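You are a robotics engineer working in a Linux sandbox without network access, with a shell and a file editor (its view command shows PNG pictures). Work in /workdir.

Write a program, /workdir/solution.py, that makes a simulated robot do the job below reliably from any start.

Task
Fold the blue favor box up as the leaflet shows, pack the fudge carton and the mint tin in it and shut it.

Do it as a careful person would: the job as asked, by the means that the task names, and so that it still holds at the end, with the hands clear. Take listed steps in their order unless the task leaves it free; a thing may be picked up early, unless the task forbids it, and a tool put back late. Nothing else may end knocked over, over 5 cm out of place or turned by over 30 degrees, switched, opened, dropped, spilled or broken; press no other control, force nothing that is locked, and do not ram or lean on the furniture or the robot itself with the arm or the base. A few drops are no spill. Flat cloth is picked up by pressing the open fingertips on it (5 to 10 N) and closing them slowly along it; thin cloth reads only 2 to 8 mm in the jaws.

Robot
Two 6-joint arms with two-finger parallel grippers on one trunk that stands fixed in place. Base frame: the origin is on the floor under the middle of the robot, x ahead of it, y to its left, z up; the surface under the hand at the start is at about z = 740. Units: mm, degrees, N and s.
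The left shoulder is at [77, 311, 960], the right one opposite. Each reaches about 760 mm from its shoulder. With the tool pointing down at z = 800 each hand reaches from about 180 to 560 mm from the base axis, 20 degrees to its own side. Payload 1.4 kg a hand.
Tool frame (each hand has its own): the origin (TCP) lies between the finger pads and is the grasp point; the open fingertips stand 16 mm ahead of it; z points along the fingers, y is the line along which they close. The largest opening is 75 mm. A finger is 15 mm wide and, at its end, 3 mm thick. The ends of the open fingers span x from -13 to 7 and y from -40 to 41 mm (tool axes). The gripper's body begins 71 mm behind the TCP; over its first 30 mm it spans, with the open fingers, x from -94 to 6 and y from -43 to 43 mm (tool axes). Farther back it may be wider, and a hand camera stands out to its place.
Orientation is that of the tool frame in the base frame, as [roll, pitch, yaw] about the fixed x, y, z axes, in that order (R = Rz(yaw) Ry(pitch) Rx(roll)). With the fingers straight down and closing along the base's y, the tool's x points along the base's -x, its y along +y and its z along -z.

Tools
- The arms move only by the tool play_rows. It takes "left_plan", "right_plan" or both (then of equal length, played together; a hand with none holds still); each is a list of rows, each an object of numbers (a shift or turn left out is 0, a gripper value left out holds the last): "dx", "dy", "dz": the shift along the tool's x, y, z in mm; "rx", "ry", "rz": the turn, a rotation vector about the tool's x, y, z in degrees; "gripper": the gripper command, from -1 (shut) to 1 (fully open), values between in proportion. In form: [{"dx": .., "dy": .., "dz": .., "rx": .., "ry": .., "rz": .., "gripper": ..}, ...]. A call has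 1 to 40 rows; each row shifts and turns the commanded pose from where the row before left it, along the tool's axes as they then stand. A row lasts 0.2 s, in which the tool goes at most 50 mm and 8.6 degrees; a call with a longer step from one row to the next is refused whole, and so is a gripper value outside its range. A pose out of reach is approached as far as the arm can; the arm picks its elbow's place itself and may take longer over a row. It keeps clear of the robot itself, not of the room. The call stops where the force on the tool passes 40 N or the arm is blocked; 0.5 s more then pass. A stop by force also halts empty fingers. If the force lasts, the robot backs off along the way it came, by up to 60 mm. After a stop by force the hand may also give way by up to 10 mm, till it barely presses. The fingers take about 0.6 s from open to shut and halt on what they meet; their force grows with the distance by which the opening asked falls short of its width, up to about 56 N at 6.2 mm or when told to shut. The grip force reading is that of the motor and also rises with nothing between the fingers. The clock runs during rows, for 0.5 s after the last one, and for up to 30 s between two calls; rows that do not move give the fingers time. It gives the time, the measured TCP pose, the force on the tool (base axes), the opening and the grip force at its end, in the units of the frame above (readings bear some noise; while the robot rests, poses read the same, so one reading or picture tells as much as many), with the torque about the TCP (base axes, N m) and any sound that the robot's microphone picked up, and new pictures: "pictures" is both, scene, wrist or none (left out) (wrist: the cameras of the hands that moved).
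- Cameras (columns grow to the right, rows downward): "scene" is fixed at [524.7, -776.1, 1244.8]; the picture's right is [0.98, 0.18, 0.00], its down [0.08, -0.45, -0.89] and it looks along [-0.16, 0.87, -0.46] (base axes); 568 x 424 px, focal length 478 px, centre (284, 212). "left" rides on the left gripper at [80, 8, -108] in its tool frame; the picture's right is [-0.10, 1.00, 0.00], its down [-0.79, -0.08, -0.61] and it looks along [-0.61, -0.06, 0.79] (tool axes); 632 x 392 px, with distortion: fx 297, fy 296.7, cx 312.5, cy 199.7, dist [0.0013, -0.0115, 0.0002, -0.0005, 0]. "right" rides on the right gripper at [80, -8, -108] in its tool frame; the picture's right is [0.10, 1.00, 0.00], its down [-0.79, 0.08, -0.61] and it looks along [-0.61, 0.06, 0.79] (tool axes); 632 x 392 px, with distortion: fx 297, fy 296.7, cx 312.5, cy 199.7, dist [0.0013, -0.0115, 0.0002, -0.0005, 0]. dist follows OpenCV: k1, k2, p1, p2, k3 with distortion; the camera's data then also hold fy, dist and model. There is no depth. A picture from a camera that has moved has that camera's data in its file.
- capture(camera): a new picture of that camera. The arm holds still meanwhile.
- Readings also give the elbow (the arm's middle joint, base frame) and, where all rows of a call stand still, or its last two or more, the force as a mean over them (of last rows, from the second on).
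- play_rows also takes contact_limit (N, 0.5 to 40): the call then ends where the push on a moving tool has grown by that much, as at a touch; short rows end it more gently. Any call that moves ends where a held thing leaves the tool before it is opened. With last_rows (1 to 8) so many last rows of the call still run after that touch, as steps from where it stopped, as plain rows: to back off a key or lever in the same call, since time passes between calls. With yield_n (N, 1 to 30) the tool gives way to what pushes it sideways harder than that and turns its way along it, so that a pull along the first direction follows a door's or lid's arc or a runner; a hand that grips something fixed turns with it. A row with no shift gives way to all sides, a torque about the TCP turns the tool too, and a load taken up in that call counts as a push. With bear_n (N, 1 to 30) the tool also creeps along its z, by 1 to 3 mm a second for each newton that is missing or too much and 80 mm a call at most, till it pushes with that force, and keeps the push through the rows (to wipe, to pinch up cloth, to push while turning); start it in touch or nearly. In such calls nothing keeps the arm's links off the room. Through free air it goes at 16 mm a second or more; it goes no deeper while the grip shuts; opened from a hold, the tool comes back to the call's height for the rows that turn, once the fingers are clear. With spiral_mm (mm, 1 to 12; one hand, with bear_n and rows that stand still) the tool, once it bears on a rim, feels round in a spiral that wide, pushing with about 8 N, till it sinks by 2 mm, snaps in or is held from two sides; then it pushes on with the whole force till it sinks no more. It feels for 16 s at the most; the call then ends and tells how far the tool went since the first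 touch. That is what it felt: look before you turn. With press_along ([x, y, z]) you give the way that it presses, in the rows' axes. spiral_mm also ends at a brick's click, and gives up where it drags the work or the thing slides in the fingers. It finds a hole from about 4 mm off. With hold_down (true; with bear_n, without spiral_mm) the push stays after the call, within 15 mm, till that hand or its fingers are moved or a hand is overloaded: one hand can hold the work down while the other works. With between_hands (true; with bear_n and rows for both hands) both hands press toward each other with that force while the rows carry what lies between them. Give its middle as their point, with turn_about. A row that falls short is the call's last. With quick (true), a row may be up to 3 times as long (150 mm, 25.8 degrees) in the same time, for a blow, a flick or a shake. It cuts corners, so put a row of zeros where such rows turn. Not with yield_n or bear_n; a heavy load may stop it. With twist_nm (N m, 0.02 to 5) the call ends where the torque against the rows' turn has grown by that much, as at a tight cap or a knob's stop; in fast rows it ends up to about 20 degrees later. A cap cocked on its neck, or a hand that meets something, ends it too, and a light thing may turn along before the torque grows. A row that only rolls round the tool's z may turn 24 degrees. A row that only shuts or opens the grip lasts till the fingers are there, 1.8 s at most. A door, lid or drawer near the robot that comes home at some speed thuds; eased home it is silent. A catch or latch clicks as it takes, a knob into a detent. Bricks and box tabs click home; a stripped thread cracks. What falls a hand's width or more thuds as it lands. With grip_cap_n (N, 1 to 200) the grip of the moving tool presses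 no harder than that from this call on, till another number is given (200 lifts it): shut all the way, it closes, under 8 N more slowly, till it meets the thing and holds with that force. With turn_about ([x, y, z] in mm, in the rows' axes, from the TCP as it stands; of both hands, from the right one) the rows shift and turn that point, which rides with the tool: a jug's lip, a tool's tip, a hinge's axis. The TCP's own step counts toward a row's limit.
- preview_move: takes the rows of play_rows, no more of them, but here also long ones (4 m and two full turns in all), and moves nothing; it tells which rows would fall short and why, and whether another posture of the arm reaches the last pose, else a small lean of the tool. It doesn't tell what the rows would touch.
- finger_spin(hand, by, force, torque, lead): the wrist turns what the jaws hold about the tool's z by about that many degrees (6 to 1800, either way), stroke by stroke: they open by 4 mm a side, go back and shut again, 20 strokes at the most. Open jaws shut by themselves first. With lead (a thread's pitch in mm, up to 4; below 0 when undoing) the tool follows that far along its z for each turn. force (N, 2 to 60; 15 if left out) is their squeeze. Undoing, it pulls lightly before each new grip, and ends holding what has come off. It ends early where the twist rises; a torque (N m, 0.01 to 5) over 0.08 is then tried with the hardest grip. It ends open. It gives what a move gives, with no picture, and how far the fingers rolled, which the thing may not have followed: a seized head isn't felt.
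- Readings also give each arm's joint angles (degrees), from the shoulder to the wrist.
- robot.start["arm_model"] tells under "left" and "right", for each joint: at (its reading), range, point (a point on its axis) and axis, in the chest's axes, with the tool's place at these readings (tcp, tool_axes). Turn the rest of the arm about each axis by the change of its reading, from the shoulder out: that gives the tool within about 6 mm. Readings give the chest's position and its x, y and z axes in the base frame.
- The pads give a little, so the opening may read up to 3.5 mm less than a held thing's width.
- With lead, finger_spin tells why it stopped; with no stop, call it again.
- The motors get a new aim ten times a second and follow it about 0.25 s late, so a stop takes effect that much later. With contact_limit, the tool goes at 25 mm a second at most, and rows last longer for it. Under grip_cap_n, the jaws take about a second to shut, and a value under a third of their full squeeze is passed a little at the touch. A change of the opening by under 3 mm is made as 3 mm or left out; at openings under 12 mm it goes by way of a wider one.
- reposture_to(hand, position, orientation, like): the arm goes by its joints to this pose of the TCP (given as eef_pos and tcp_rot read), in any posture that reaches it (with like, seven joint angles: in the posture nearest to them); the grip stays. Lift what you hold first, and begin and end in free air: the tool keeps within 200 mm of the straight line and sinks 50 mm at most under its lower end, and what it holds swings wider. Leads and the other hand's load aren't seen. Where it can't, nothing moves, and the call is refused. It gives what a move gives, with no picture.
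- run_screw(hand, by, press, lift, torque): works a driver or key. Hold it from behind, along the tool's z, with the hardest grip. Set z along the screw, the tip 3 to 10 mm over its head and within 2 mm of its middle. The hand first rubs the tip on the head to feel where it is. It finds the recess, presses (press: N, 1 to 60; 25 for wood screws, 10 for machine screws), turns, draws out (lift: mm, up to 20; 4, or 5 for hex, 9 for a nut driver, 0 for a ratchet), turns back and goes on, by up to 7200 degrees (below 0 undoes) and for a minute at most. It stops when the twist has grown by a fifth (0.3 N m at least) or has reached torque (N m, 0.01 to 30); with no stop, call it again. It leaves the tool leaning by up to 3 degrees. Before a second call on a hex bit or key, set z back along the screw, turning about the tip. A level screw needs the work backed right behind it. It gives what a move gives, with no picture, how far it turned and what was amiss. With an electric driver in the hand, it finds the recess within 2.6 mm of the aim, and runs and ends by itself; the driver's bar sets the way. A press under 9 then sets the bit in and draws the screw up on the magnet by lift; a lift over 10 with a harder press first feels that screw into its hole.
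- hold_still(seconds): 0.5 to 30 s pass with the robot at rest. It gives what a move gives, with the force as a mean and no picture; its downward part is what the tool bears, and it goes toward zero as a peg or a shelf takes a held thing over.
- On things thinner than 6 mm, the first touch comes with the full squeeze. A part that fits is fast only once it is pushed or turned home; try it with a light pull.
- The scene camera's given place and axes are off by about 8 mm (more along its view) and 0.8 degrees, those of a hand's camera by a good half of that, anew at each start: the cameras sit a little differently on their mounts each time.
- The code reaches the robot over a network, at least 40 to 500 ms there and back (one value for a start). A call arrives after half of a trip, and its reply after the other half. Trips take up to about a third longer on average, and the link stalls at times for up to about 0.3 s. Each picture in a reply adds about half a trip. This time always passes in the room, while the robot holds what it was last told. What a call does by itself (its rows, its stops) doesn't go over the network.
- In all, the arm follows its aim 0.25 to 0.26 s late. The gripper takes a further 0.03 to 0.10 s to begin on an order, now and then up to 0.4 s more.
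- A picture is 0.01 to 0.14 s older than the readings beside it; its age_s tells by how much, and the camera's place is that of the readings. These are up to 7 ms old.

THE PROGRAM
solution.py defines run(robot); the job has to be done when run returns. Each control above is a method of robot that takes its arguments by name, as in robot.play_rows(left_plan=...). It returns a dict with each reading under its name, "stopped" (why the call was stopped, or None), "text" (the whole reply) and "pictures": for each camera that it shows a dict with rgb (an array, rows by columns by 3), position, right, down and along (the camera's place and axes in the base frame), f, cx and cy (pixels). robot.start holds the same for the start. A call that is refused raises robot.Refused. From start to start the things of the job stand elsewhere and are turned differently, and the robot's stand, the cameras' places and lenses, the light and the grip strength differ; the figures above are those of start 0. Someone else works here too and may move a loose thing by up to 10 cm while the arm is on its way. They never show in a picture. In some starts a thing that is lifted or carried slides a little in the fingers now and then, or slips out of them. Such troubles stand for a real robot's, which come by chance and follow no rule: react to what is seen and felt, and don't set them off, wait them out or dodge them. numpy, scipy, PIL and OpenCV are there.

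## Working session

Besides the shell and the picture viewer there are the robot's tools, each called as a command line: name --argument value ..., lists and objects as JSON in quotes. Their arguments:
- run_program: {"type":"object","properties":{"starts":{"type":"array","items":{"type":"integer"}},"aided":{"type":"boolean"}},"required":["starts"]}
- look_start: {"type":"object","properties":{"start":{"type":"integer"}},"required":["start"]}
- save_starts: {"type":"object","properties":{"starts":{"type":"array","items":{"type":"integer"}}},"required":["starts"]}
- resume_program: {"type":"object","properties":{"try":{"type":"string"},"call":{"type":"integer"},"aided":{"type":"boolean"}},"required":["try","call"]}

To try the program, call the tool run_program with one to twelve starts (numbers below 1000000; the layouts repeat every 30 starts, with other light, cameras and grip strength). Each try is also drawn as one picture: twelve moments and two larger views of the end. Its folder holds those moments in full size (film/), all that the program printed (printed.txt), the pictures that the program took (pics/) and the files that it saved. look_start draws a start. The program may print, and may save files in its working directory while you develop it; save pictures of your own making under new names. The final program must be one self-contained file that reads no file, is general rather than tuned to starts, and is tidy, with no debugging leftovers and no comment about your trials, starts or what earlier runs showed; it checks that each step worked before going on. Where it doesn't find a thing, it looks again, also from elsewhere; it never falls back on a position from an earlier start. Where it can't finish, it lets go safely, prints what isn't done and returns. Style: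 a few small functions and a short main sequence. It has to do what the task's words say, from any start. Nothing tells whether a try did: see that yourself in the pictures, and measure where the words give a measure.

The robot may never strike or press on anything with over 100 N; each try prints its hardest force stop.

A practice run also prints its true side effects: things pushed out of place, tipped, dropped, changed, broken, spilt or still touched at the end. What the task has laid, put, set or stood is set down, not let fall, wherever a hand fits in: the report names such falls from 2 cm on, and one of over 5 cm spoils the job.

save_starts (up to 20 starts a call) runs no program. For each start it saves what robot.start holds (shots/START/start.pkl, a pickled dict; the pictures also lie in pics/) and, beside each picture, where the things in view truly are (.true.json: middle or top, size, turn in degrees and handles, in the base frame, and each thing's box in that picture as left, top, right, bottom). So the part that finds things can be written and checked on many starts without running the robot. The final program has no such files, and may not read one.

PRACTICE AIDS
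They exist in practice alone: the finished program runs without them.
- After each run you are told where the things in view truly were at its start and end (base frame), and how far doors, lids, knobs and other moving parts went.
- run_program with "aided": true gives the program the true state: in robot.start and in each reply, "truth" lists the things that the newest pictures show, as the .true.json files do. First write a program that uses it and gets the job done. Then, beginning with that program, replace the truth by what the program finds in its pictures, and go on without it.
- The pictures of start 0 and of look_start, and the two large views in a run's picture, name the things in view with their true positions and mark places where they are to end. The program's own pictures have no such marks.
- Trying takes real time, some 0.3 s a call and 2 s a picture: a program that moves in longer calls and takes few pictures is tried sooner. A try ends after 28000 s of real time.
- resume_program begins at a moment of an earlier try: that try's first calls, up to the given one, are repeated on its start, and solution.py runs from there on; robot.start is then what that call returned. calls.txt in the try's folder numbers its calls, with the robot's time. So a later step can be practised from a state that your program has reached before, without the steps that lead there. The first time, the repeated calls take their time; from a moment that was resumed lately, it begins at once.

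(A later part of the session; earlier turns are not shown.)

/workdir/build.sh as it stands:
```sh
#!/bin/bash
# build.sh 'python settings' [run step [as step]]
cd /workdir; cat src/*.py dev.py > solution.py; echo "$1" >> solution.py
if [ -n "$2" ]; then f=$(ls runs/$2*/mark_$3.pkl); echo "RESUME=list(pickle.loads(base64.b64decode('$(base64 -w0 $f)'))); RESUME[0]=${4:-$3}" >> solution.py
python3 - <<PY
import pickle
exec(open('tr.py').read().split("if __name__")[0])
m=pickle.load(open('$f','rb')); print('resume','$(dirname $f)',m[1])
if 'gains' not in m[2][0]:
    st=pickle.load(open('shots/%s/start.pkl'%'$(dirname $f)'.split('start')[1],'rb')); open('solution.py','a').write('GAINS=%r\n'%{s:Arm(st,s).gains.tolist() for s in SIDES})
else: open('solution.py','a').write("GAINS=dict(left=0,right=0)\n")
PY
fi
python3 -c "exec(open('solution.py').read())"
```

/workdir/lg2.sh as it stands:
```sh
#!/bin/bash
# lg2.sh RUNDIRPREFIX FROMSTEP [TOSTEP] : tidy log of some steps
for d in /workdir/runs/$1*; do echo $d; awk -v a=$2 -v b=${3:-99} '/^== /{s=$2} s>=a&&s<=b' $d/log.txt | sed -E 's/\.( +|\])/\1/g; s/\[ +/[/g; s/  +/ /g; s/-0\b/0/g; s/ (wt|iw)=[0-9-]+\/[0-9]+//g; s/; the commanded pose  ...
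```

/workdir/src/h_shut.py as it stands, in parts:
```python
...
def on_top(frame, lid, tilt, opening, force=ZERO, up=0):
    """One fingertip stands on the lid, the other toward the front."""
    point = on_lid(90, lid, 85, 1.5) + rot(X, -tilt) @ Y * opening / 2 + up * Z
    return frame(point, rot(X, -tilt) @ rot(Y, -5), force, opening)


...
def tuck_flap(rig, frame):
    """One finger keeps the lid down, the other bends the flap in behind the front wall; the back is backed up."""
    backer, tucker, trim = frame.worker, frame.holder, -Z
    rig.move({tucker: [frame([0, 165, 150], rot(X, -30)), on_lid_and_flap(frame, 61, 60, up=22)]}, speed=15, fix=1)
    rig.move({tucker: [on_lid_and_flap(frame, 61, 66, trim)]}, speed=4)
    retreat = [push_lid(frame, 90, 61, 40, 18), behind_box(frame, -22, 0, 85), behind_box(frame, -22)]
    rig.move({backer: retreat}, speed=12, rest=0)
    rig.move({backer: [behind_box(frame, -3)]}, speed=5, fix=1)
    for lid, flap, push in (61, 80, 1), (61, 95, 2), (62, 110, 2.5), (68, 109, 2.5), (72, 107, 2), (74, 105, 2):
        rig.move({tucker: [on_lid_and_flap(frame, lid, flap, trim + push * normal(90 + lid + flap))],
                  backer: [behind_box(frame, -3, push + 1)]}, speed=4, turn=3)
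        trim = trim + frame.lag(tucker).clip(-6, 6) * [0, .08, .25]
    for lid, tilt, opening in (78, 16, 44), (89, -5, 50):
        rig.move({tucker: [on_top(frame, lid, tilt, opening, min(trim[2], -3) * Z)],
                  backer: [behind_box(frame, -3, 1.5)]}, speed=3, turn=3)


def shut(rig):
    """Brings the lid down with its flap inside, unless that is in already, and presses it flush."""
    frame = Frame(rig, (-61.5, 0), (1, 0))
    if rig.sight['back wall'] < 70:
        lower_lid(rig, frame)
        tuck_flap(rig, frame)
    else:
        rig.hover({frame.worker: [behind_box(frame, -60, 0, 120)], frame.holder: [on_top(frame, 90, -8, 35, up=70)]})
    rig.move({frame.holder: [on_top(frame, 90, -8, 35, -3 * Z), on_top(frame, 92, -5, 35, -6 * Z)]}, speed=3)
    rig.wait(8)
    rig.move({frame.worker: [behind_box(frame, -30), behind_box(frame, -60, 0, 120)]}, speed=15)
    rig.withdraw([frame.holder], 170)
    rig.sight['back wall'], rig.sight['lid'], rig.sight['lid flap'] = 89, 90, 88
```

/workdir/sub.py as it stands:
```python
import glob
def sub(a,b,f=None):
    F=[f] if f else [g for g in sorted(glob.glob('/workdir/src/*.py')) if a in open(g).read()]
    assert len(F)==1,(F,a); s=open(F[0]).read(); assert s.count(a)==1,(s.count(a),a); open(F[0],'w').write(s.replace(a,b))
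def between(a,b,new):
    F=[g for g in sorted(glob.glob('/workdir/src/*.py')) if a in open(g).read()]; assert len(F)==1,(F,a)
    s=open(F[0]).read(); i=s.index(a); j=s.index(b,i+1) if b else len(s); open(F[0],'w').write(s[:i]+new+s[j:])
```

run_program --starts '[17,18,19,20,25,26]' --aided true

```text
start 17: the program ran to its end; ended at 1337 s after 604 calls; force stops 0; side effects: none; picture: runs/107_start17/film.png
truly, at the start (base frame, mm): blue favor box middle [360.0, 101.0, 741.0], turned -176.0 degrees; fudge carton middle [532.0, 336.0, 749.0], turned 10.0 degrees; blue favor box inside top [360.0, 100.0, 743.0], turned -176.0 degrees; mint tin middle [281.0, -230.0, 749.0], turned 20.0 degrees; blue favor box right back ear middle [253.0, 8.0, 741.0], turned to 0.0 degrees (shut 90.0, open 0.0); blue favor box right lid wing middle [270.0, -77.0, 741.0], turned to 0.0 degrees (shut 90.0, open 0.0); blue favor box back wall middle [365.0, 14.0, 741.0], turned to -0.0 degrees (shut 90.0, open 0.0); blue favor box lid middle [371.0, -67.0, 741.0], turned to -0.0 degrees (shut 90.0, open 0.0); blue favor box right side middle [248.0, 94.0, 741.0], turned to -0.0 degrees (shut 90.0, open 0.0); blue favor box lid flap middle [376.0, -145.0, 741.0], turned to 0.0 degrees (shut 90.0, open 0.0); blue favor box left lid wing middle [471.0, -64.0, 741.0], turned to 0.0 degrees (shut 90.0, open 0.0); blue favor box right front ear middle [242.0, 182.0, 741.0], turned to -0.0 degrees (shut 90.0, open 0.0); blue favor box left back ear middle [477.0, 22.0, 741.0], turned to 0.0 degrees (shut 90.0, open 0.0); blue favor box front wall middle [354.0, 189.0, 741.0], turned to -0.0 degrees (shut 90.0, open 0.0); blue favor box left side middle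 [472.0, 109.0, 741.0], turned to -0.0 degrees (shut 90.0, open 0.0); blue favor box wall top middle [352.0, 217.0, 741.0], turned to -0.0 degrees (shut 90.0, open 0.0)
truly, at the end (base frame, mm): blue favor box wall top middle [364.0, 103.0, 792.0], turned to 93.6 degrees (shut 90.0, open 0.0); blue favor box front wall middle [363.0, 106.0, 767.0], turned to 89.5 degrees (shut 90.0, open 0.0); blue favor box inner wall middle [364.0, 99.0, 767.0], turned to 85.7 degrees (shut 90.0, open 0.0); blue favor box back wall middle [377.0, -18.0, 767.0], turned to 87.7 degrees (shut 90.0, open 0.0); blue favor box lid flap middle [365.0, 94.0, 765.0], turned to 84.0 degrees (shut 90.0, open 0.0); blue favor box lid middle [371.0, 37.0, 789.0], turned to 95.6 degrees (shut 90.0, open 0.0); blue favor box left side middle [456.0, 54.0, 767.0], turned to 89.8 degrees (shut 90.0, open 0.0); blue favor box right lid wing middle [291.0, 31.0, 771.0], turned to 95.7 degrees (shut 90.0, open 0.0); blue favor box right side middle [284.0, 35.0, 767.0], turned to 90.4 degrees (shut 90.0, open 0.0); leaflet middle [741.0, 199.0, 873.0], turned -83.0 degrees
truly, parts that move: blue favor box right back ear turns from 90 (shut) to 0 (open) degrees: 0 at the start, -34.1 to 146.5 on the way, 89.5 at the end; blue favor box right lid wing turns from 90 (shut) to 0 (open) degrees: 0 at the start, 0 to 162.2 on the way, 95.7 at the end; blue favor box back wall turns from 90 (shut) to 0 (open) degrees: -0 at the start, -5.1 to 90.5 on the way, 87.7 at the end; blue favor box lid turns from 90 (shut) to 0 (open) degrees: -0 at the start, -0.3 to 95.6 on the way, 95.6 at the end; blue favor box right side turns from 90 (shut) to 0 (open) degrees: -0 at the start, -0 to 148.3 on the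 way, 90.4 at the end; blue favor box lid flap turns from 90 (shut) to 0 (open) degrees: 0 at the start, 0 to 102 on the way, 84 at the end; blue favor box left lid wing turns from 90 (shut) to 0 (open) degrees: 0 at the start, 0 to 158.1 on the way, 93.3 at the end; blue favor box right front ear turns from 90 (shut) to 0 (open) degrees: -0 at the start, -34.2 to 150.7 on the way, 89.6 at the end
Trouble while trying to fold the lid flap: the panel slipped off the finger
The box is folded, packed and shut.

start 18: the program ran to its end; ended at 1265 s after 569 calls; force stops 0; side effects: none; picture: runs/107_start18/film.png
truly, at the start (base frame, mm): blue favor box middle [447.0, -149.0, 741.0], turned -41.0 degrees; fudge carton middle [430.0, 136.0, 749.0], turned -81.0 degrees; blue favor box inside top [449.0, -148.0, 743.0], turned -41.0 degrees; mint tin middle [350.0, -424.0, 749.0], turned 179.0 degrees; blue favor box left side middle [363.0, -75.0, 741.0], turned to -0.0 degrees (shut 90.0, open 0.0); blue favor box left back ear middle [420.0, -10.0, 741.0], turned to 0.0 degrees (shut 90.0, open 0.0); blue favor box left front ear middle [306.0, -141.0, 741.0], turned to -0.0 degrees (shut 90.0, open 0.0); blue favor box inner wall middle [352.0, -258.0, 741.0], turned to -0.0 degrees (shut 90.0, open 0.0); blue favor box wall top middle [371.0, -236.0, 741.0], turned to -0.0 degrees (shut 90.0, open 0.0); blue favor box front wall middle [390.0, -215.0, 741.0], turned to -0.0 degrees (shut 90.0, open 0.0); blue favor box left lid wing middle [485.0, 47.0, 741.0], turned to 0.0 degrees (shut 90.0, open 0.0); blue favor box back wall middle [505.0, -83.0, 741.0], turned to -0.0 degrees (shut 90.0, open 0.0); blue favor box right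 front ear middle [474.0, -289.0, 741.0], turned to -0.0 degrees (shut 90.0, open 0.0); blue favor box lid middle [559.0, -22.0, 741.0], turned to -0.0 degrees (shut 90.0, open 0.0); blue favor box right side middle [532.0, -223.0, 741.0], turned to -0.0 degrees (shut 90.0, open 0.0); blue favor box lid flap middle [610.0, 37.0, 741.0], turned to 0.0 degrees (shut 90.0, open 0.0)
truly, at the end (base frame, mm): blue favor box wall top middle [360.0, 108.0, 792.0], turned to 94.0 degrees (shut 90.0, open 0.0); blue favor box front wall middle [360.0, 111.0, 767.0], turned to 89.5 degrees (shut 90.0, open 0.0); blue favor box inner wall middle [361.0, 104.0, 767.0], turned to 85.3 degrees (shut 90.0, open 0.0); blue favor box lid flap middle [361.0, 100.0, 765.0], turned to 84.0 degrees (shut 90.0, open 0.0); blue favor box back wall middle [374.0, -12.0, 767.0], turned to 87.7 degrees (shut 90.0, open 0.0); blue favor box lid middle [368.0, 43.0, 789.0], turned to 95.6 degrees (shut 90.0, open 0.0); blue favor box left side middle [452.0, 60.0, 767.0], turned to 91.1 degrees (shut 90.0, open 0.0); blue favor box right lid wing middle [288.0, 35.0, 771.0], turned to 94.5 degrees (shut 90.0, open 0.0); blue favor box right side middle [281.0, 40.0, 767.0], turned to 90.6 degrees (shut 90.0, open 0.0)
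truly, parts that move: blue favor box left side turns from 90 (shut) to 0 (open) degrees: -0 at the start, -0 to 156.9 on the way, 91.1 at the end; blue favor box left back ear turns from 90 (shut) to 0 (open) degrees: 0 at the start, -65.4 to 147.2 on the way, 89.5 at the end; blue favor box left front ear turns from 90 (shut) to 0 (open) degrees: -0 at the start, -62.9 to 150.1 on the way, 89.6 at the end; blue favor box inner wall turns from 90 (shut) to 0 (open) degrees: -0 at the start, -0.8 to 111.6 on the way, 85.3 at the end; blue favor box wall top turns from 90 (shut) to 0 (open) degrees: -0 at the start, -0 to 98.6 on the way, 94 at the end; blue favor box front wall turns from 90 (shut) to 0 (open) degrees: -0 at the start, -0 to 90.5 on the way, 89.5 at the end; blue favor box left lid wing turns from 90 (shut) to 0 (open) degrees: 0 at the start, 0 to 159.4 on the way, 94.4 at the end; blue favor box back wall turns from 90 (shut) to 0 (open) degrees: -0 at the start, -2.2 to 90.5 on the way, 87.7 at the end
The box is folded, packed and shut.

start 19: the program ran to its end; ended at 1374 s after 624 calls; force stops 0; side effects: none; picture: runs/107_start19/film.png
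truly, at the start (base frame, mm): blue favor box middle [423.0, 166.0, 741.0], turned -88.0 degrees; fudge carton middle [405.0, 365.0, 749.0], turned -106.0 degrees; blue favor box inside top [425.0, 167.0, 743.0], turned -88.0 degrees; mint tin middle [509.0, -180.0, 749.0], turned -142.0 degrees; blue favor box left side middle [420.0, 279.0, 741.0], turned to -0.0 degrees (shut 90.0, open 0.0); blue favor box left front ear middle [332.0, 276.0, 741.0], turned to -0.0 degrees (shut 90.0, open 0.0); blue favor box left back ear middle [506.0, 281.0, 741.0], turned to 0.0 degrees (shut 90.0, open 0.0); blue favor box front wall middle [336.0, 164.0, 741.0], turned to -0.0 degrees (shut 90.0, open 0.0); blue favor box wall top middle [307.0, 163.0, 741.0], turned to -0.0 degrees (shut 90.0, open 0.0); blue favor box inner wall middle [279.0, 162.0, 741.0], turned to -0.0 degrees (shut 90.0, open 0.0); blue favor box back wall middle [510.0, 169.0, 741.0], turned to -0.0 degrees (shut 90.0, open 0.0); blue favor box left lid wing middle [592.0, 273.0, 741.0], turned to 0.0 degrees (shut 90.0, open 0.0); blue favor box lid middle [592.0, 172.0, 741.0], turned to -0.0 degrees (shut 90.0, open 0.0); blue favor box right front ear middle [339.0, 52.0, 741.0], turned to -0.0 degrees (shut 90.0, open 0.0); blue favor box right side middle [427.0, 54.0, 741.0], turned to -0.0 degrees (shut 90.0, open 0.0); blue favor box right back ear middle [514.0, 57.0, 741.0], turned to 0.0 degrees (shut 90.0, open 0.0)
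truly, at the end (base frame, mm): blue favor box wall top middle [360.0, 106.0, 792.0], turned to 94.6 degrees (shut 90.0, open 0.0); blue favor box front wall middle [359.0, 109.0, 767.0], turned to 89.5 degrees (shut 90.0, open 0.0); blue favor box inner wall middle [360.0, 102.0, 767.0], turned to 84.6 degrees (shut 90.0, open 0.0); blue favor box lid flap middle [361.0, 98.0, 765.0], turned to 84.1 degrees (shut 90.0, open 0.0); blue favor box back wall middle [374.0, -14.0, 767.0], turned to 87.8 degrees (shut 90.0, open 0.0); blue favor box lid middle [367.0, 41.0, 789.0], turned to 95.5 degrees (shut 90.0, open 0.0); blue favor box left side middle [453.0, 58.0, 767.0], turned to 89.9 degrees (shut 90.0, open 0.0); blue favor box right lid wing middle [290.0, 34.0, 771.0], turned to 102.2 degrees (shut 90.0, open 0.0); blue favor box right side middle [281.0, 38.0, 767.0], turned to 90.4 degrees (shut 90.0, open 0.0)
truly, parts that move: blue favor box left side turns from 90 (shut) to 0 (open) degrees: -0 at the start, -0 to 147 on the way, 89.9 at the end; blue favor box left front ear turns from 90 (shut) to 0 (open) degrees: -0 at the start, -28.5 to 148.1 on the way, 89.6 at the end; blue favor box left back ear turns from 90 (shut) to 0 (open) degrees: 0 at the start, -28.4 to 144.6 on the way, 89.5 at the end; blue favor box front wall turns from 90 (shut) to 0 (open) degrees: -0 at the start, -0.3 to 90.5 on the way, 89.5 at the end; blue favor box wall top turns from 90 (shut) to 0 (open) degrees: -0 at the start, -0 to 98.5 on the way, 94.6 at the end; blue favor box inner wall turns from 90 (shut) to 0 (open) degrees: -0 at the start, -1.6 to 111.6 on the way, 84.6 at the end; blue favor box back wall turns from 90 (shut) to 0 (open) degrees: -0 at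 the start, -5.2 to 90.5 on the way, 87.8 at the end; blue favor box left lid wing turns from 90 (shut) to 0 (open) degrees: 0 at the start, 0 to 172 on the way, 102.2 at the end
Trouble while trying to fold the front wall and the wall top and the inner wall: the panel slipped off the finger
The box is folded, packed and shut.

start 20: the program ran to its end; ended at 1340 s after 585 calls; force stops 0; side effects: none; picture: runs/107_start20/film.png
truly, at the start (base frame, mm): blue favor box middle [388.0, -5.0, 741.0], turned -120.0 degrees; fudge carton middle [573.0, 102.0, 749.0], turned 73.0 degrees; blue favor box inside top [389.0, -5.0, 743.0], turned -120.0 degrees; mint tin middle [283.0, -232.0, 749.0], turned 17.0 degrees; blue favor box right back ear middle [407.0, -145.0, 741.0], turned to 0.0 degrees (shut 90.0, open 0.0); blue favor box right lid wing middle [486.0, -178.0, 741.0], turned to 0.0 degrees (shut 90.0, open 0.0); blue favor box right side middle [331.0, -102.0, 741.0], turned to -0.0 degrees (shut 90.0, open 0.0); blue favor box back wall middle [463.0, -48.0, 741.0], turned to -0.0 degrees (shut 90.0, open 0.0); blue favor box right front ear middle [256.0, -58.0, 741.0], turned to -0.0 degrees (shut 90.0, open 0.0); blue favor box lid middle [534.0, -89.0, 741.0], turned to -0.0 degrees (shut 90.0, open 0.0); blue favor box lid flap middle [601.0, -128.0, 741.0], turned to 0.0 degrees (shut 90.0, open 0.0); blue favor box front wall middle [312.0, 39.0, 741.0], turned to -0.0 degrees (shut 90.0, open 0.0); blue favor box wall top middle [287.0, 54.0, 741.0], turned to -0.0 degrees (shut 90.0, open 0.0); blue favor box left lid wing middle [587.0, -4.0, 741.0], turned to 0.0 degrees (shut 90.0, open 0.0); blue favor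 box left back ear middle [519.0, 49.0, 741.0], turned to 0.0 degrees (shut 90.0, open 0.0); blue favor box inner wall middle [263.0, 68.0, 741.0], turned to -0.0 degrees (shut 90.0, open 0.0)
truly, at the end (base frame, mm): blue favor box wall top middle [352.0, 111.0, 793.0], turned to 87.2 degrees (shut 90.0, open 0.0); blue favor box front wall middle [351.0, 114.0, 767.0], turned to 89.5 degrees (shut 90.0, open 0.0); blue favor box inner wall middle [352.0, 107.0, 768.0], turned to 92.2 degrees (shut 90.0, open 0.0); blue favor box lid flap middle [353.0, 103.0, 766.0], turned to 84.3 degrees (shut 90.0, open 0.0); blue favor box back wall middle [368.0, -9.0, 767.0], turned to 87.7 degrees (shut 90.0, open 0.0); blue favor box lid middle [361.0, 46.0, 790.0], turned to 95.2 degrees (shut 90.0, open 0.0); blue favor box left lid wing middle [441.0, 59.0, 771.0], turned to 93.6 degrees (shut 90.0, open 0.0); blue favor box left side middle [445.0, 65.0, 767.0], turned to 91.0 degrees (shut 90.0, open 0.0); blue favor box right lid wing middle [281.0, 37.0, 771.0], turned to 96.1 degrees (shut 90.0, open 0.0); blue favor box right side middle [274.0, 41.0, 767.0], turned to 90.2 degrees (shut 90.0, open 0.0)
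truly, parts that move: blue favor box right back ear turns from 90 (shut) to 0 (open) degrees: 0 at the start, -33.2 to 148.6 on the way, 89.5 at the end; blue favor box right lid wing turns from 90 (shut) to 0 (open) degrees: 0 at the start, 0 to 163 on the way, 96.1 at the end; blue favor box right side turns from 90 (shut) to 0 (open) degrees: -0 at the start, -0 to 148 on the way, 90.2 at the end; blue favor box back wall turns from 90 (shut) to 0 (open) degrees: -0 at the start, -4.9 to 90.5 on the way, 87.7 at the end; blue favor box right front ear turns from 90 (shut) to 0 (open) degrees: -0 at the start, -33.3 to 150 on the way, 89.6 at the end; blue favor box lid turns from 90 (shut) to 0 (open) degrees: -0 at the start, -0.2 to 95.2 on the way, 95.2 at the end; blue favor box lid flap turns from 90 (shut) to 0 (open) degrees: 0 at the start, 0 to 102 on the way, 84.3 at the end; blue favor box front wall turns from 90 (shut) to 0 (open) degrees: -0 at the start, -0 to 90.6 on the way, 89.5 at the end
The box is folded, packed and shut.

start 25: the program ran to its end; ended at 1563 s after 609 calls; force stops 0; side effects: none; picture: runs/107_start25/film.png
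truly, at the start (base frame, mm): blue favor box middle [318.0, -47.0, 741.0], turned -67.0 degrees; fudge carton middle [383.0, 246.0, 749.0], turned -106.0 degrees; blue favor box inside top [320.0, -47.0, 743.0], turned -67.0 degrees; mint tin middle [549.0, -161.0, 749.0], turned 174.0 degrees; blue favor box left side middle [275.0, 56.0, 741.0], turned to -0.0 degrees (shut 90.0, open 0.0); blue favor box left front ear middle [195.0, 23.0, 741.0], turned to -0.0 degrees (shut 90.0, open 0.0); blue favor box left back ear middle [356.0, 89.0, 741.0], turned to 0.0 degrees (shut 90.0, open 0.0); blue favor box front wall middle [238.0, -81.0, 741.0], turned to -0.0 degrees (shut 90.0, open 0.0); blue favor box back wall middle [399.0, -14.0, 741.0], turned to -0.0 degrees (shut 90.0, open 0.0); blue favor box wall top middle [211.0, -92.0, 741.0], turned to -0.0 degrees (shut 90.0, open 0.0); blue favor box left lid wing middle [439.0, 112.0, 741.0], turned to 0.0 degrees (shut 90.0, open 0.0); blue favor box inner wall middle [185.0, -103.0, 741.0], turned to -0.0 degrees (shut 90.0, open 0.0); blue favor box lid middle [475.0, 18.0, 741.0], turned to -0.0 degrees (shut 90.0, open 0.0); blue favor box right side middle [361.0, -151.0, 741.0], turned to -0.0 degrees (shut 90.0, open 0.0); blue favor box right front ear middle [280.0, -184.0, 741.0], turned to -0.0 degrees (shut 90.0, open 0.0); blue favor box right back ear middle [441.0, -117.0, 741.0], turned to 0.0 degrees (shut 90.0, open 0.0)
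truly, at the end (base frame, mm): blue favor box middle [355.0, 44.0, 741.0], turned -171.0 degrees; blue favor box wall top middle [346.0, 101.0, 793.0], turned to 88.2 degrees (shut 90.0, open 0.0); blue favor box front wall middle [346.0, 105.0, 767.0], turned to 89.4 degrees (shut 90.0, open 0.0); blue favor box inner wall middle [347.0, 98.0, 768.0], turned to 91.1 degrees (shut 90.0, open 0.0); blue favor box lid flap middle [348.0, 93.0, 766.0], turned to 84.7 degrees (shut 90.0, open 0.0); blue favor box back wall middle [365.0, -18.0, 767.0], turned to 87.7 degrees (shut 90.0, open 0.0); blue favor box lid middle [356.0, 37.0, 790.0], turned to 95.0 degrees (shut 90.0, open 0.0); blue favor box right back ear middle [307.0, -23.0, 767.0], turned to 89.5 degrees (shut 90.0, open 0.0); blue favor box left lid wing middle [436.0, 51.0, 771.0], turned to 94.4 degrees (shut 90.0, open 0.0); blue favor box left side middle [440.0, 57.0, 767.0], turned to 90.9 degrees (shut 90.0, open 0.0); blue favor box right lid wing middle [277.0, 26.0, 771.0], turned to 96.1 degrees (shut 90.0, open 0.0); blue favor box right side middle [270.0, 30.0, 767.0], turned to 89.9 degrees (shut 90.0, open 0.0); leaflet middle [758.0, -222.0, 873.0], turned -99.0 degrees
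truly, parts that move: blue favor box left side turns from 90 (shut) to 0 (open) degrees: -0 at the start, -0 to 148.9 on the way, 90.9 at the end; blue favor box left front ear turns from 90 (shut) to 0 (open) degrees: -0 at the start, -36.6 to 151.1 on the way, 89.6 at the end; blue favor box left back ear turns from 90 (shut) to 0 (open) degrees: 0 at the start, -36.6 to 147.7 on the way, 89.5 at the end; blue favor box front wall turns from 90 (shut) to 0 (open) degrees: -0 at the start, -0 to 90.6 on the way, 89.4 at the end; blue favor box back wall turns from 90 (shut) to 0 (open) degrees: -0 at the start, -6.1 to 90.5 on the way, 87.7 at the end; blue favor box wall top turns from 90 (shut) to 0 (open) degrees: -0 at the start, -0 to 98.3 on the way, 88.2 at the end; blue favor box left lid wing turns from 90 (shut) to 0 (open) degrees: 0 at the start, 0 to 158.6 on the way, 94.4 at the end; blue favor box inner wall turns from 90 (shut) to 0 (open) degrees: -0 at the start, -1.5 to 111.8 on the way, 91.1 at the end
Trouble while trying to fold the left side: the panel slipped off the finger
The box is folded, packed and shut.

start 26: the program ran to its end; ended at 1200 s after 559 calls; force stops 0; side effects: none; picture: runs/107_start26/film.png
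truly, at the start (base frame, mm): blue favor box middle [516.0, -263.0, 741.0], turned 38.0 degrees; fudge carton middle [521.0, 154.0, 749.0], turned -57.0 degrees; blue favor box inside top [515.0, -262.0, 743.0], turned 38.0 degrees; mint tin middle [454.0, -521.0, 749.0], turned 0.0 degrees; blue favor box left side middle [428.0, -332.0, 741.0], turned to -0.0 degrees (shut 90.0, open 0.0); blue favor box left back ear middle [374.0, -264.0, 741.0], turned to 0.0 degrees (shut 90.0, open 0.0); blue favor box left front ear middle [481.0, -401.0, 741.0], turned to -0.0 degrees (shut 90.0, open 0.0); blue favor box left lid wing middle [331.0, -190.0, 741.0], turned to 0.0 degrees (shut 90.0, open 0.0); blue favor box back wall middle [462.0, -195.0, 741.0], turned to -0.0 degrees (shut 90.0, open 0.0); blue favor box front wall middle [570.0, -332.0, 741.0], turned to -0.0 degrees (shut 90.0, open 0.0); blue favor box wall top middle [587.0, -355.0, 741.0], turned to -0.0 degrees (shut 90.0, open 0.0); blue favor box lid middle [412.0, -130.0, 741.0], turned to -0.0 degrees (shut 90.0, open 0.0); blue favor box inner wall middle [605.0, -377.0, 741.0], turned to -0.0 degrees (shut 90.0, open 0.0); blue favor box lid flap middle [364.0, -69.0, 741.0], turned to 0.0 degrees (shut 90.0, open 0.0); blue favor box right side middle [604.0, -194.0, 741.0], turned to -0.0 degrees (shut 90.0, open 0.0); blue favor box right back ear middle [551.0, -126.0, 741.0], turned to 0.0 degrees (shut 90.0, open 0.0)
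truly, at the end (base frame, mm): blue favor box wall top middle [356.0, 111.0, 793.0], turned to 83.9 degrees (shut 90.0, open 0.0); blue favor box front wall middle [356.0, 114.0, 767.0], turned to 89.5 degrees (shut 90.0, open 0.0); blue favor box inner wall middle [357.0, 107.0, 768.0], turned to 95.2 degrees (shut 90.0, open 0.0); blue favor box lid flap middle [357.0, 103.0, 766.0], turned to 84.9 degrees (shut 90.0, open 0.0); blue favor box back wall middle [372.0, -9.0, 767.0], turned to 87.7 degrees (shut 90.0, open 0.0); blue favor box lid middle [365.0, 46.0, 790.0], turned to 94.8 degrees (shut 90.0, open 0.0); blue favor box left side middle [450.0, 64.0, 767.0], turned to 89.7 degrees (shut 90.0, open 0.0); blue favor box right lid wing middle [284.0, 37.0, 771.0], turned to 93.3 degrees (shut 90.0, open 0.0); blue favor box right side middle [278.0, 42.0, 767.0], turned to 89.7 degrees (shut 90.0, open 0.0)
truly, parts that move: blue favor box left side turns from 90 (shut) to 0 (open) degrees: -0 at the start, -0 to 157.1 on the way, 89.7 at the end; blue favor box left back ear turns from 90 (shut) to 0 (open) degrees: 0 at the start, -66.1 to 148.2 on the way, 89.5 at the end; blue favor box left front ear turns from 90 (shut) to 0 (open) degrees: -0 at the start, -62.9 to 150.3 on the way, 89.6 at the end; blue favor box left lid wing turns from 90 (shut) to 0 (open) degrees: 0 at the start, 0 to 162.1 on the way, 95.9 at the end; blue favor box back wall turns from 90 (shut) to 0 (open) degrees: -0 at the start, -4 to 90.5 on the way, 87.7 at the end; blue favor box front wall turns from 90 (shut) to 0 (open) degrees: -0 at the start, -0 to 90.5 on the way, 89.5 at the end; blue favor box wall top turns from 90 (shut) to 0 (open) degrees: -0 at the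 start, -0 to 98.7 on the way, 83.9 at the end; blue favor box lid turns from 90 (shut) to 0 (open) degrees: -0 at the start, -0.2 to 94.9 on the way, 94.8 at the end
The box is folded, packed and shut.
```

```bash
cd /workdir && for s in 17 18 19 20 25 26; do ./lg2.sh 107_start$s 17 | grep -E "runs|tuck_flap:(9|13)|shut:8|step" | sed -E 's/ r\[.*w0 F\[[^]]*\]//' | cut -c1-120; done
```

```text
/workdir/runs/107_start17
 #567 step lr ok 0.87 [360 40 99] err [-10 1 1] bw=28/32 lid=6/0 lf=55/57 4s
 591 tuck_flap:9 l[-3 100 94] d[-3 6 2] w42 F[4 -4 1] lf=68 
 592 tuck_flap:9 l[-2 97 91] d[-2 6 2] w39 F[3 -2 1] lf=83 
 593 tuck_flap:9 l[-4 95 87] d[-4 7 0] w32 F[4 -1 1] lid=65 lf=96 
 594 tuck_flap:9 l[-3 96 82] d[-3 4 4] w32 F[3 0 1] lid=69 lf=98 BOX[0 0 0 -1]
 595 tuck_flap:9 l[-4 97 72] d[-4 3 1] w32 F[1 4 7] lid=73 lf=102 
 596 tuck_flap:9 l[-5 98 62] d[-5 3 -6] w32 F[0 3 5] lid=79 lf=100 
 597 tuck_flap:13 l[0 101 66] d[0 -3 0] w44 F[-4 3 1] bw=86 lf=94 BOX[1 4 0 -1]
 598 tuck_flap:13 l[-1 107 56] d[-1 -3 -1] w51 F[-3 5 2] lid=93 lf=87 
 599 shut:8 l[1 107 53] d[1 4 0] w35 F[4 -5 3] lid=96 lf=84 
 #604 step lr ok 0.91 [360 44 96] err [-10 0 0] bw=89/88 lid=88/96 lf=86/84 lbe=84/90 rbe=85/90 4s
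/workdir/runs/107_start18
 #532 step lr ok 0.85 [359 45 460] err [-7 4 0] bw=26/32 lid=7/0 lf=57/60 4s
 556 tuck_flap:9 l[-1 98 90] d[-1 4 -2] w41 F[2 -3 0] lf=70 
 557 tuck_flap:9 l[-1 93 89] d[-1 2 0] w39 F[5 -2 0] lf=85 
 558 tuck_flap:9 l[-2 91 87] d[-2 3 0] w31 F[5 -1 1] lf=101 BOX[0 1 0 0]
 559 tuck_flap:9 l[-2 94 74] d[-2 2 -4] w31 F[0 3 4] lid=71 lf=103 
 560 tuck_flap:9 l[-3 95 68] d[-3 1 -3] w31 F[-1 3 5] lid=74 
 561 tuck_flap:9 l[-2 95 67] d[-2 0 -1] w35 F[-1 3 3] 
 562 tuck_flap:13 l[2 100 66] d[2 -4 1] w44 F[-4 3 2] bw=87 lid=78 lf=95 BOX[1 4 0 -2]
 563 tuck_flap:13 l[1 107 56] d[1 -3 -1] w50 F[-5 5 2] lid=91 lf=89 
 564 shut:8 l[2 106 50] d[2 4 -3] w35 F[4 -5 3] lid=96 lf=84 BOX[0 2 0 0]
 #569 step lr ok 0.85 [359 51 457] err [-8 1 0] bw=94/88 lid=84/96 lf=86/84 4s
/workdir/runs/107_start19
 #587 step lr ok 0.87 [362 42 459] err [-5 3 0] bw=25/32 lid=9/0 lf=54/58 4s
 611 tuck_flap:9 l[-2 99 87] d[-2 5 -4] w42 F[4 -3 0] lid=64 lf=67 BOX[0 1 0 0]
 612 tuck_flap:9 l[-2 93 88] d[-2 2 -2] w38 F[4 -2 1] lf=85 
 613 tuck_flap:9 l[-2 90 88] d[-2 1 1] w32 F[4 -1 1] lf=102 
 614 tuck_flap:9 l[-3 92 78] d[-3 0 1] w32 F[-1 2 5] lid=70 
 615 tuck_flap:9 l[-2 95 70] d[-2 1 -1] w32 F[-1 3 4] lid=75 lf=100 
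 616 tuck_flap:9 l[-2 95 66] d[-2 0 -2] w35 F[-1 2 4] 
 617 tuck_flap:13 l[2 103 64] d[2 -1 -2] w44 F[-4 2 2] bw=87 lid=80 lf=95 BOX[1 4 0 -1]
 618 tuck_flap:13 l[2 108 55] d[2 -2 -3] w50 F[-5 5 1] lid=92 lf=88 
 619 shut:8 l[2 107 49] d[2 5 -4] w35 F[4 -5 6] lid=96 lf=84 BOX[0 1 0 0]
 #624 step lr ok 0.86 [361 49 457] err [-6 1 0] bw=88/88 lid=87/96 lf=86/84 lbe=85/90 8s
/workdir/runs/107_start20
 #548 step lr ok 0.88 [361 43 99] err [1 -1 0] bw=30/32 lid=4/0 lf=54/56 4s
 572 tuck_flap:9 l[4 95 91] d[4 1 0] w41 F[4 -2 1] lf=72 
 573 tuck_flap:9 l[4 93 90] d[4 2 1] w38 F[5 -2 1] lf=84 
 574 tuck_flap:9 l[3 92 88] d[3 3 1] w32 F[4 -1 1] lid=64 lf=100 
 575 tuck_flap:9 l[3 95 76] d[3 2 -1] w32 F[-1 3 3] lid=71 lf=102 
 576 tuck_flap:9 l[3 97 70] d[3 3 0] w32 F[-1 3 4] lid=74 lf=100 
 577 tuck_flap:9 l[3 96 68] d[3 1 0] w35 F[0 2 5] lid=76 
 578 tuck_flap:13 l[3 103 65] d[3 -1 -1] w43 F[-3 2 3] bw=87 lid=80 lf=95 BOX[0 5 0 0]
 579 tuck_flap:13 l[1 109 54] d[1 -1 -3] w49 F[-3 5 2] lid=93 lf=87 BOX[0 1 0 0]
 580 shut:8 l[2 107 51] d[2 4 -2] w35 F[4 -4 5] lid=95 lf=84 
 #585 step lr ok 0.89 [361 50 97] err [1 -3 -1] bw=90/88 lid=86/95 lf=86/84 4s
/workdir/runs/107_start25
 #572 step lr ok 0.86 [359 43 459] err [4 2 0] bw=28/33 lid=7/0 lf=56/59 4s
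 596 tuck_flap:9 l[5 97 82] d[5 3 -9] w41 F[4 -3 0] lid=68 lf=77 
 597 tuck_flap:9 l[4 94 83] d[4 2 -6] w39 F[4 -2 1] lf=90 
 598 tuck_flap:9 l[4 88 86] d[4 -1 -1] w32 F[4 0 1] lid=67 lf=115 BOX[1 0 0 0]
 599 tuck_flap:9 l[4 89 81] d[4 -3 4] w32 F[1 3 4] bw=89 lid=71 lf=118 
 600 tuck_flap:9 l[5 90 75] d[5 -4 4] w32 F[-1 3 4] 
 601 tuck_flap:9 l[7 90 73] d[7 -6 6] w35 F[0 2 4] lid=70 
 602 tuck_flap:13 l[5 99 67] d[5 -5 1] w45 F[-4 3 2] lid=75 lf=99 BOX[0 1 0 0]
 603 tuck_flap:13 l[4 105 56] d[4 -5 -1] w50 F[-4 5 1] lid=90 lf=90 
 604 shut:8 l[4 102 51] d[4 -1 -1] w36 F[3 -4 7] lid=95 lf=85 BOX[-1 1 0 0]
 #609 step lr ok 0.93 [359 44 459] err [4 0 0] bw=89/88 lid=87/95 lf=86/85 4s
/workdir/runs/107_start26
 #522 step lr ok 0.89 [358 49 99] err [-7 0 1] bw=28/31 lid=4/0 lf=57/60 4s
 546 tuck_flap:9 l[2 95 91] d[2 1 -1] w41 F[3 -3 1] lf=76 
 547 tuck_flap:9 l[2 92 89] d[2 1 0] w38 F[4 -2 0] lf=91 BOX[-1 0 0 0]
 548 tuck_flap:9 l[1 90 87] d[1 1 0] w33 F[5 -1 1] lf=106 
 549 tuck_flap:9 l[2 93 79] d[2 1 1] w33 F[-1 2 4] lid=68 
 550 tuck_flap:9 l[2 95 70] d[2 1 -1] w33 F[0 2 4] lid=73 
 551 tuck_flap:9 l[2 96 67] d[2 1 -1] w33 F[0 3 4] lid=75 
 552 tuck_flap:13 l[2 102 66] d[2 -2 0] w43 F[-5 1 2] bw=88 lid=78 lf=96 BOX[1 4 0 0]
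 553 tuck_flap:13 l[1 107 58] d[1 -2 0] w49 F[-5 4 2] lid=90 lf=90 
 554 shut:8 l[2 106 51] d[2 4 -2] w35 F[4 -4 4] lid=95 lf=85 BOX[0 1 0 -1]
 #559 step lr ok 0.89 [358 52 98] err [-6 -1 1] bw=88/88 lid=87/95 lf=86/85 4s
```

View /workdir/runs/107_start17/film.png

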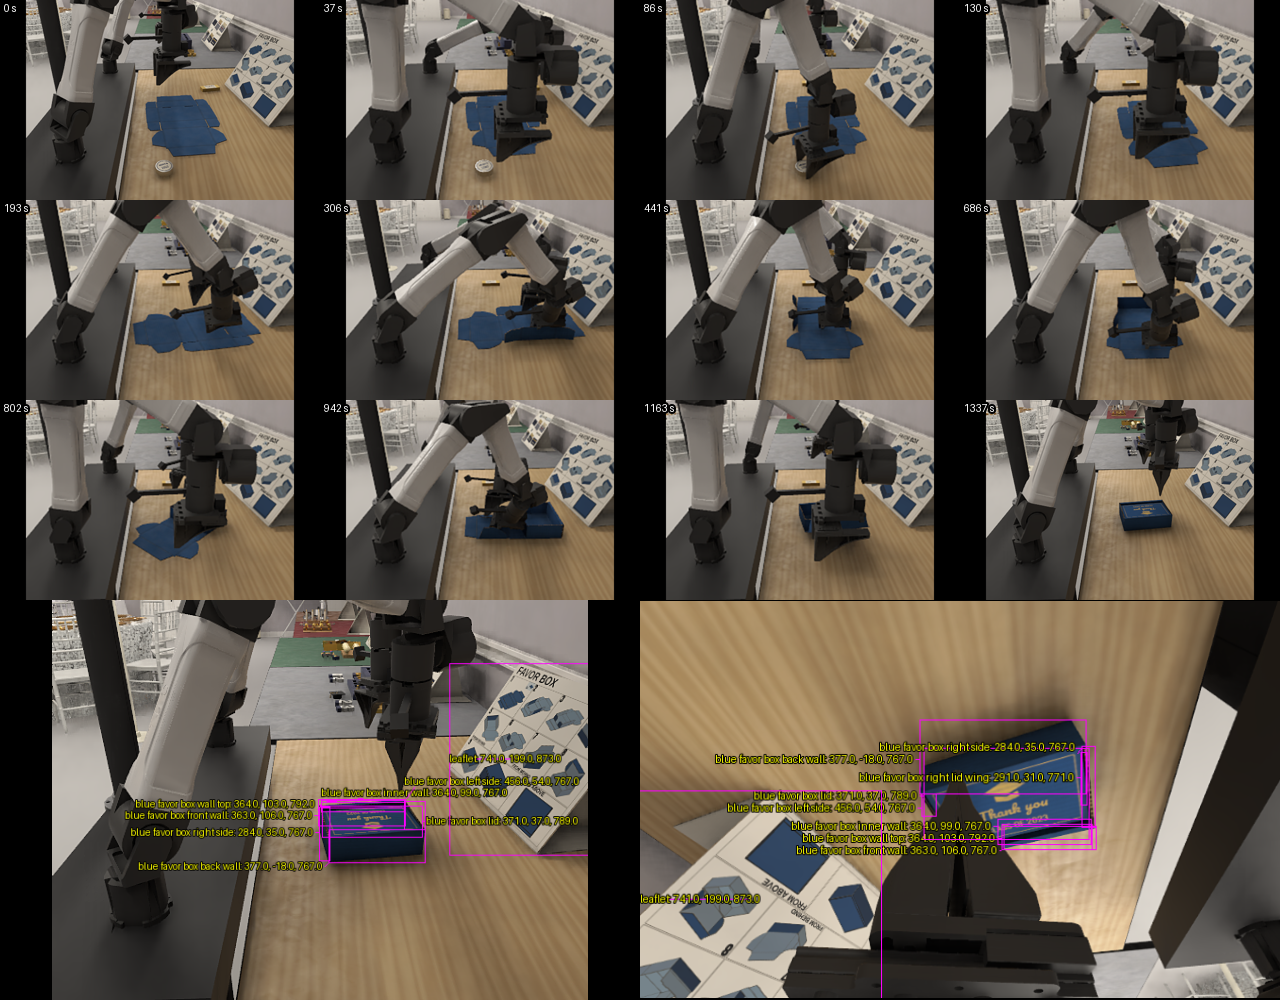

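```bash
cd /workdir && ./lg2.sh 107_start17 13 13; ./lg2.sh 107_start19 8 8; ./lg2.sh 107_start19 11 12; ./lg2.sh 107_start25 1 5; grep -c "" runs/107_start25/calls.txt; grep -E "^==" runs/107_start25/log.txt | awk '{printf "%s:%s ",$2,$NF}'
```

```text
/workdir/runs/107_start17
== 13 fold the lid flap call 426 t 954
 #428 step lr ok 0.90 [481 7 0] err [-9 2 1] lf=2/0 1s
 #431 carry l ok 0.82 [481 6 -1] err [-9 1 0] 0s
 #440 bring lr ok 0.84 [388 29 73] err [-10 1 0] 1s
 #443 carry l ok 0.65 [388 30 73] err [-10 2 0] 0s
 #452 bring lr ok 0.90 [360 38 98] err [-10 0 0] 1s
 #454 hold lr ok 0.82 [359 39 98] err [-11 1 0] 1s
 #458 meet r ok 0.84 [361 38 98] err [-10 1 0] 0s
 TROUBLE #463 the panel slipped off the finger ['step:1280', 'fold_flap:1014', 'crease:996', 'nip:952']
 #471 step lr ok 0.87 [362 39 98] err [-8 0 0] lf=12/11 1s
 #473 hold lr ok 0.82 [360 39 98] err [-10 0 0] 1s
 #477 meet r ok 0.77 [360 39 99] err [-10 0 1] 0s
 #491 step lr ok 0.86 [361 38 98] err [-9 0 0] lf=60/58 1s
/workdir/runs/107_start19
== 8 fold the front wall and the wall top and the inner wall call 241 t 556
 #243 step lr ok 0.84 [339 85 452] err [-6 2 0] fw=5/0 4s
 #245 hold rl ok 0.88 [339 85 452] err [-6 2 0] fw=4/0 1s
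 #249 meet l ok 0.85 [338 85 452] err [-7 2 0] fw=4/0 0s
 TROUBLE #255 the panel slipped off the finger ['step:1280', 'fold_front:1117', 'lift_front:1051', 'nip:952']
 #263 step lr ok 0.82 [339 84 452] err [-6 1 0] fw=5/0 iw=-4/-2 4s
 #265 hold rl ok 0.90 [339 84 452] err [-6 1 0] fw=5/0 1s
 #269 meet l ok 0.85 [338 85 452] err [-7 2 0] fw=4/0 0s
 #279 meet l ok 0.85 [338 83 452] err [-6 1 0] fw=5/0 0s
 #293 step lr ok 0.81 [339 84 452] err [-5 2 0] fw=20/19 4s
 #295 hold rl ok 0.90 [339 83 452] err [-5 1 0] 1s
 #299 roll_front l ok 0.87 [339 84 452] err [-5 1 0] 0s
 ! heard: click, click
 #325 step lr ok 0.76 [340 84 451] err [-4 1 -1] fw=90/90 3s
/workdir/runs/107_start19
== 11 fold the left lid wing call 363 t 828
 #365 step lr ok 0.91 [341 86 451] err [-4 2 0] llw=-1/0 1s
 #368 carry l ok 0.74 [340 86 451] err [-5 2 0] 0s
 #377 bring lr ok 0.83 [429 34 394] err [-5 2 0] 1s
 #380 carry l ok 0.83 [429 33 394] err [-5 1 0] 0s
 #389 bring lr ok 0.84 [482 3 360] err [-6 2 0] 1s
 #391 hold lr ok 0.77 [482 3 360] err [-6 2 0] 1s
 #395 meet r ok 0.71 [483 4 360] err [-5 3 0] 0s
 #404 meet r ok 0.72 [483 5 360] err [-5 4 0] 0s
 #420 step lr ok 0.77 [483 3 360] err [-5 2 0] llw=102/103 1s
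== 12 fold the right lid wing call 420 t 947
 #422 step lr ok 0.84 [483 1 360] err [-5 0 0] rlw=2/0 1s
 #424 hold rl ok 0.87 [482 2 360] err [-6 1 0] 1s
 #428 meet l ok 0.74 [483 2 360] err [-5 1 0] 0s
 #437 meet l ok 0.78 [483 1 360] err [-5 0 0] 0s
 #455 step lr ok 0.85 [482 3 360] err [-5 2 0] rlw=102/103 1s
/workdir/runs/107_start25
== 1 find the blank call 0 t 0
 #10 calibrate r ok 0.84 [324 -45 203] err [6 2 0] 2s
 #10 calibrate l ok 0.92 [327 -46 202] err [9 1 -1] 0s
 #10 calibrate r ok 0.89 [325 -45 202] err [7 2 -1] 0s
 #10 calibrate r ok 0.82 [325 -45 202] err [7 2 -1] 0s
 #10 calibrate l ok 0.81 [324 -44 202] err [6 3 -1] 0s
 #10 calibrate r ok 0.79 [324 -45 202] err [6 2 -1] 0s
 #10 calibrate l ok 0.86 [325 -45 202] err [7 2 -1] 0s
 #10 calibrate l ok 0.87 [324 -46 202] err [6 1 -1] 0s
== 2 set the fudge carton aside call 10 t 20
 #14 find fudge carton l 10 [387 248 75] err [4 2] z 1 off 
 #19 find fudge carton l 8 [390 249 74] err [7 3] z 1 off 
 #25 find fudge carton l 0 [0 0 0] err [-328 -411] z 0 off [330 -416]
 #34 find fudge carton l 12 [329 414 180] err [2 2] z 1 off 
== 3 set the mint tin aside call 34 t 78
 #36 find mint tin r 9 [552 -161 27] err [3 0] z 1 off 
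 #41 find mint tin r 10 [555 -161 22] err [6 0] z 1 off 
 #47 find mint tin r 1 [325 -413 79] err [4 0] z -2 off [1 0]
 #56 find mint tin r 11 [327 -416 90] err [1 -2] z 1 off 
== 4 fold the left side call 56 t 129
 #58 step lr ok 0.92 [323 -45 202] err [5 2 -1] ls=0/0 2s
 #60 drag lr ok 0.91 [324 -47 202] err [6 0 -1] 1s
 #65 bring lr ok 0.93 [352 -51 236] err [5 1 0] 1s
 #67 drag lr ok 0.89 [352 -51 236] err [5 1 0] 1s
 #72 bring lr ok 0.92 [379 -52 265] err [5 1 0] 1s
 #74 drag lr ok 0.86 [379 -53 265] err [5 0 0] 1s
 #79 bring lr ok 0.93 [397 -46 293] err [4 0 0] 1s
 #81 drag lr ok 0.91 [397 -46 293] err [4 0 0] 1s
 #86 bring lr ok 0.94 [416 -24 325] err [3 0 0] 1s
 #88 drag lr ok 0.89 [417 -23 326] err [4 1 1] 1s
 #92 bring lr ok 0.93 [436 1 355] err [2 0 0] 1s
 #94 drag lr ok 0.95 [439 1 355] err [5 0 0] 1s
 #98 bring lr ok 0.95 [461 1 359] err [3 1 0] 1s
 #100 hold lr ok 0.90 [461 1 359] err [3 1 0] 1s
 #104 meet r ok 0.86 [463 0 359] err [5 0 0] 0s
 TROUBLE #108 the panel slipped off the finger ['step:1280', 'fold_side:1005', 'crease:996', 'nip:952']
 #116 step lr ok 0.94 [462 4 359] err [4 1 -1] ls=-1/0 2s
 #118 hold lr ok 0.90 [462 4 359] err [4 1 -1] 1s
 #122 meet r ok 0.87 [464 3 359] err [6 0 -1] 0s
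 #131 meet r ok 0.78 [464 6 360] err [4 -1 0] 0s
 #151 step lr ok 0.90 [464 6 360] err [5 -1 0] ls=87/88 2s
== 5 fold the right side call 151 t 389
 #153 step lr ok 0.91 [461 7 360] err [2 0 0] rs=0/0 2s
 #155 hold rl ok 0.91 [462 7 360] err [3 0 0] 1s
 #159 meet l ok 0.85 [463 8 360] err [4 1 0] 0s
 #168 meet l ok 0.82 [462 7 360] err [2 1 0] 0s
 #191 step lr ok 0.81 [463 5 360] err [3 0 0] rs=92/94 rfe=-14/-35 rbe=-15/-36 2s
609
1:0 2:20 3:78 4:129 5:389 6:484 7:602 8:660 9:810 10:872 11:930 12:1068 13:1147 14:1282 15:1344 16:1400 17:1458 
```

```bash
cd /workdir && python3 - <<'E'
from sub import *
sub("(61, 80, 1), (61, 95, 2), (62, 110, 2.5), (68, 109, 2.5), (72, 107, 2), (74, 105, 2)","(61, 80, 1), (61, 96, 2), (62, 112, 2.5), (68, 111, 2.5), (72, 108, 2), (74, 106, 2)")
sub("(78, 16, 44), (89, -5, 50)","(78, 16, 44), (87, -3, 50)")
sub("[on_top(frame, 90, -8, 35, -3 * Z), on_top(frame, 92, -5, 35, -6 * Z)]","[on_top(frame, 88, -4, 38, -3 * Z), on_top(frame, 90, 0, 38, -5 * Z)]")
sub("on_top(frame, 90, -8, 35, up=70)","on_top(frame, 90, -4, 38, up=70)")
E
./build.sh "VERB=2; KEEP=1; WATCH=('overbend','tuck_flap','shut')" 107_start19 11
```

```text
resume runs/107_start19 363
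```

resume_program --try "107_start19" --call 363 --aided true

```text
start 19: the program ran to its end; ended at 1376 s after 262 calls; force stops 0; side effects: none; picture: runs/108_start19/film.png
truly, at the start (base frame, mm): blue favor box middle [423.0, 166.0, 741.0], turned -88.0 degrees; fudge carton middle [405.0, 365.0, 749.0], turned -106.0 degrees; blue favor box inside top [425.0, 167.0, 743.0], turned -88.0 degrees; mint tin middle [509.0, -180.0, 749.0], turned -142.0 degrees; blue favor box left side middle [420.0, 279.0, 741.0], turned to -0.0 degrees (shut 90.0, open 0.0); blue favor box left front ear middle [332.0, 276.0, 741.0], turned to -0.0 degrees (shut 90.0, open 0.0); blue favor box left back ear middle [506.0, 281.0, 741.0], turned to 0.0 degrees (shut 90.0, open 0.0); blue favor box front wall middle [336.0, 164.0, 741.0], turned to -0.0 degrees (shut 90.0, open 0.0); blue favor box wall top middle [307.0, 163.0, 741.0], turned to -0.0 degrees (shut 90.0, open 0.0); blue favor box inner wall middle [279.0, 162.0, 741.0], turned to -0.0 degrees (shut 90.0, open 0.0); blue favor box back wall middle [510.0, 169.0, 741.0], turned to -0.0 degrees (shut 90.0, open 0.0); blue favor box left lid wing middle [592.0, 273.0, 741.0], turned to 0.0 degrees (shut 90.0, open 0.0); blue favor box lid middle [592.0, 172.0, 741.0], turned to -0.0 degrees (shut 90.0, open 0.0); blue favor box right front ear middle [339.0, 52.0, 741.0], turned to -0.0 degrees (shut 90.0, open 0.0); blue favor box right side middle [427.0, 54.0, 741.0], turned to -0.0 degrees (shut 90.0, open 0.0); blue favor box right back ear middle [514.0, 57.0, 741.0], turned to 0.0 degrees (shut 90.0, open 0.0)
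truly, at the end (base frame, mm): blue favor box wall top middle [356.0, 105.0, 793.0], turned to 85.1 degrees (shut 90.0, open 0.0); blue favor box front wall middle [355.0, 108.0, 767.0], turned to 89.5 degrees (shut 90.0, open 0.0); blue favor box inner wall middle [356.0, 101.0, 768.0], turned to 94.1 degrees (shut 90.0, open 0.0); blue favor box lid flap middle [357.0, 96.0, 769.0], turned to 86.0 degrees (shut 90.0, open 0.0); blue favor box back wall middle [371.0, -16.0, 767.0], turned to 87.6 degrees (shut 90.0, open 0.0); blue favor box lid middle [364.0, 40.0, 791.0], turned to 93.7 degrees (shut 90.0, open 0.0); blue favor box left side middle [449.0, 58.0, 767.0], turned to 90.1 degrees (shut 90.0, open 0.0); blue favor box right lid wing middle [284.0, 32.0, 772.0], turned to 93.8 degrees (shut 90.0, open 0.0); blue favor box right side middle [278.0, 35.0, 767.0], turned to 90.4 degrees (shut 90.0, open 0.0)
truly, parts that move: blue favor box left side turns from 90 (shut) to 0 (open) degrees: -0 at the start, -0 to 147 on the way, 90.1 at the end; blue favor box left front ear turns from 90 (shut) to 0 (open) degrees: -0 at the start, -28.5 to 148.1 on the way, 89.6 at the end; blue favor box left back ear turns from 90 (shut) to 0 (open) degrees: 0 at the start, -28.4 to 144.6 on the way, 89.5 at the end; blue favor box front wall turns from 90 (shut) to 0 (open) degrees: -0 at the start, -0.3 to 90.5 on the way, 89.5 at the end; blue favor box wall top turns from 90 (shut) to 0 (open) degrees: -0 at the start, -0 to 98.5 on the way, 85.1 at the end; blue favor box inner wall turns from 90 (shut) to 0 (open) degrees: -0 at the start, -1.6 to 111.6 on the way, 94.1 at the end; blue favor box back wall turns from 90 (shut) to 0 (open) degrees: -0 at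 the start, -5.2 to 90.5 on the way, 87.6 at the end; blue favor box left lid wing turns from 90 (shut) to 0 (open) degrees: 0 at the start, 0 to 172 on the way, 102.3 at the end
The box is folded, packed and shut.
```

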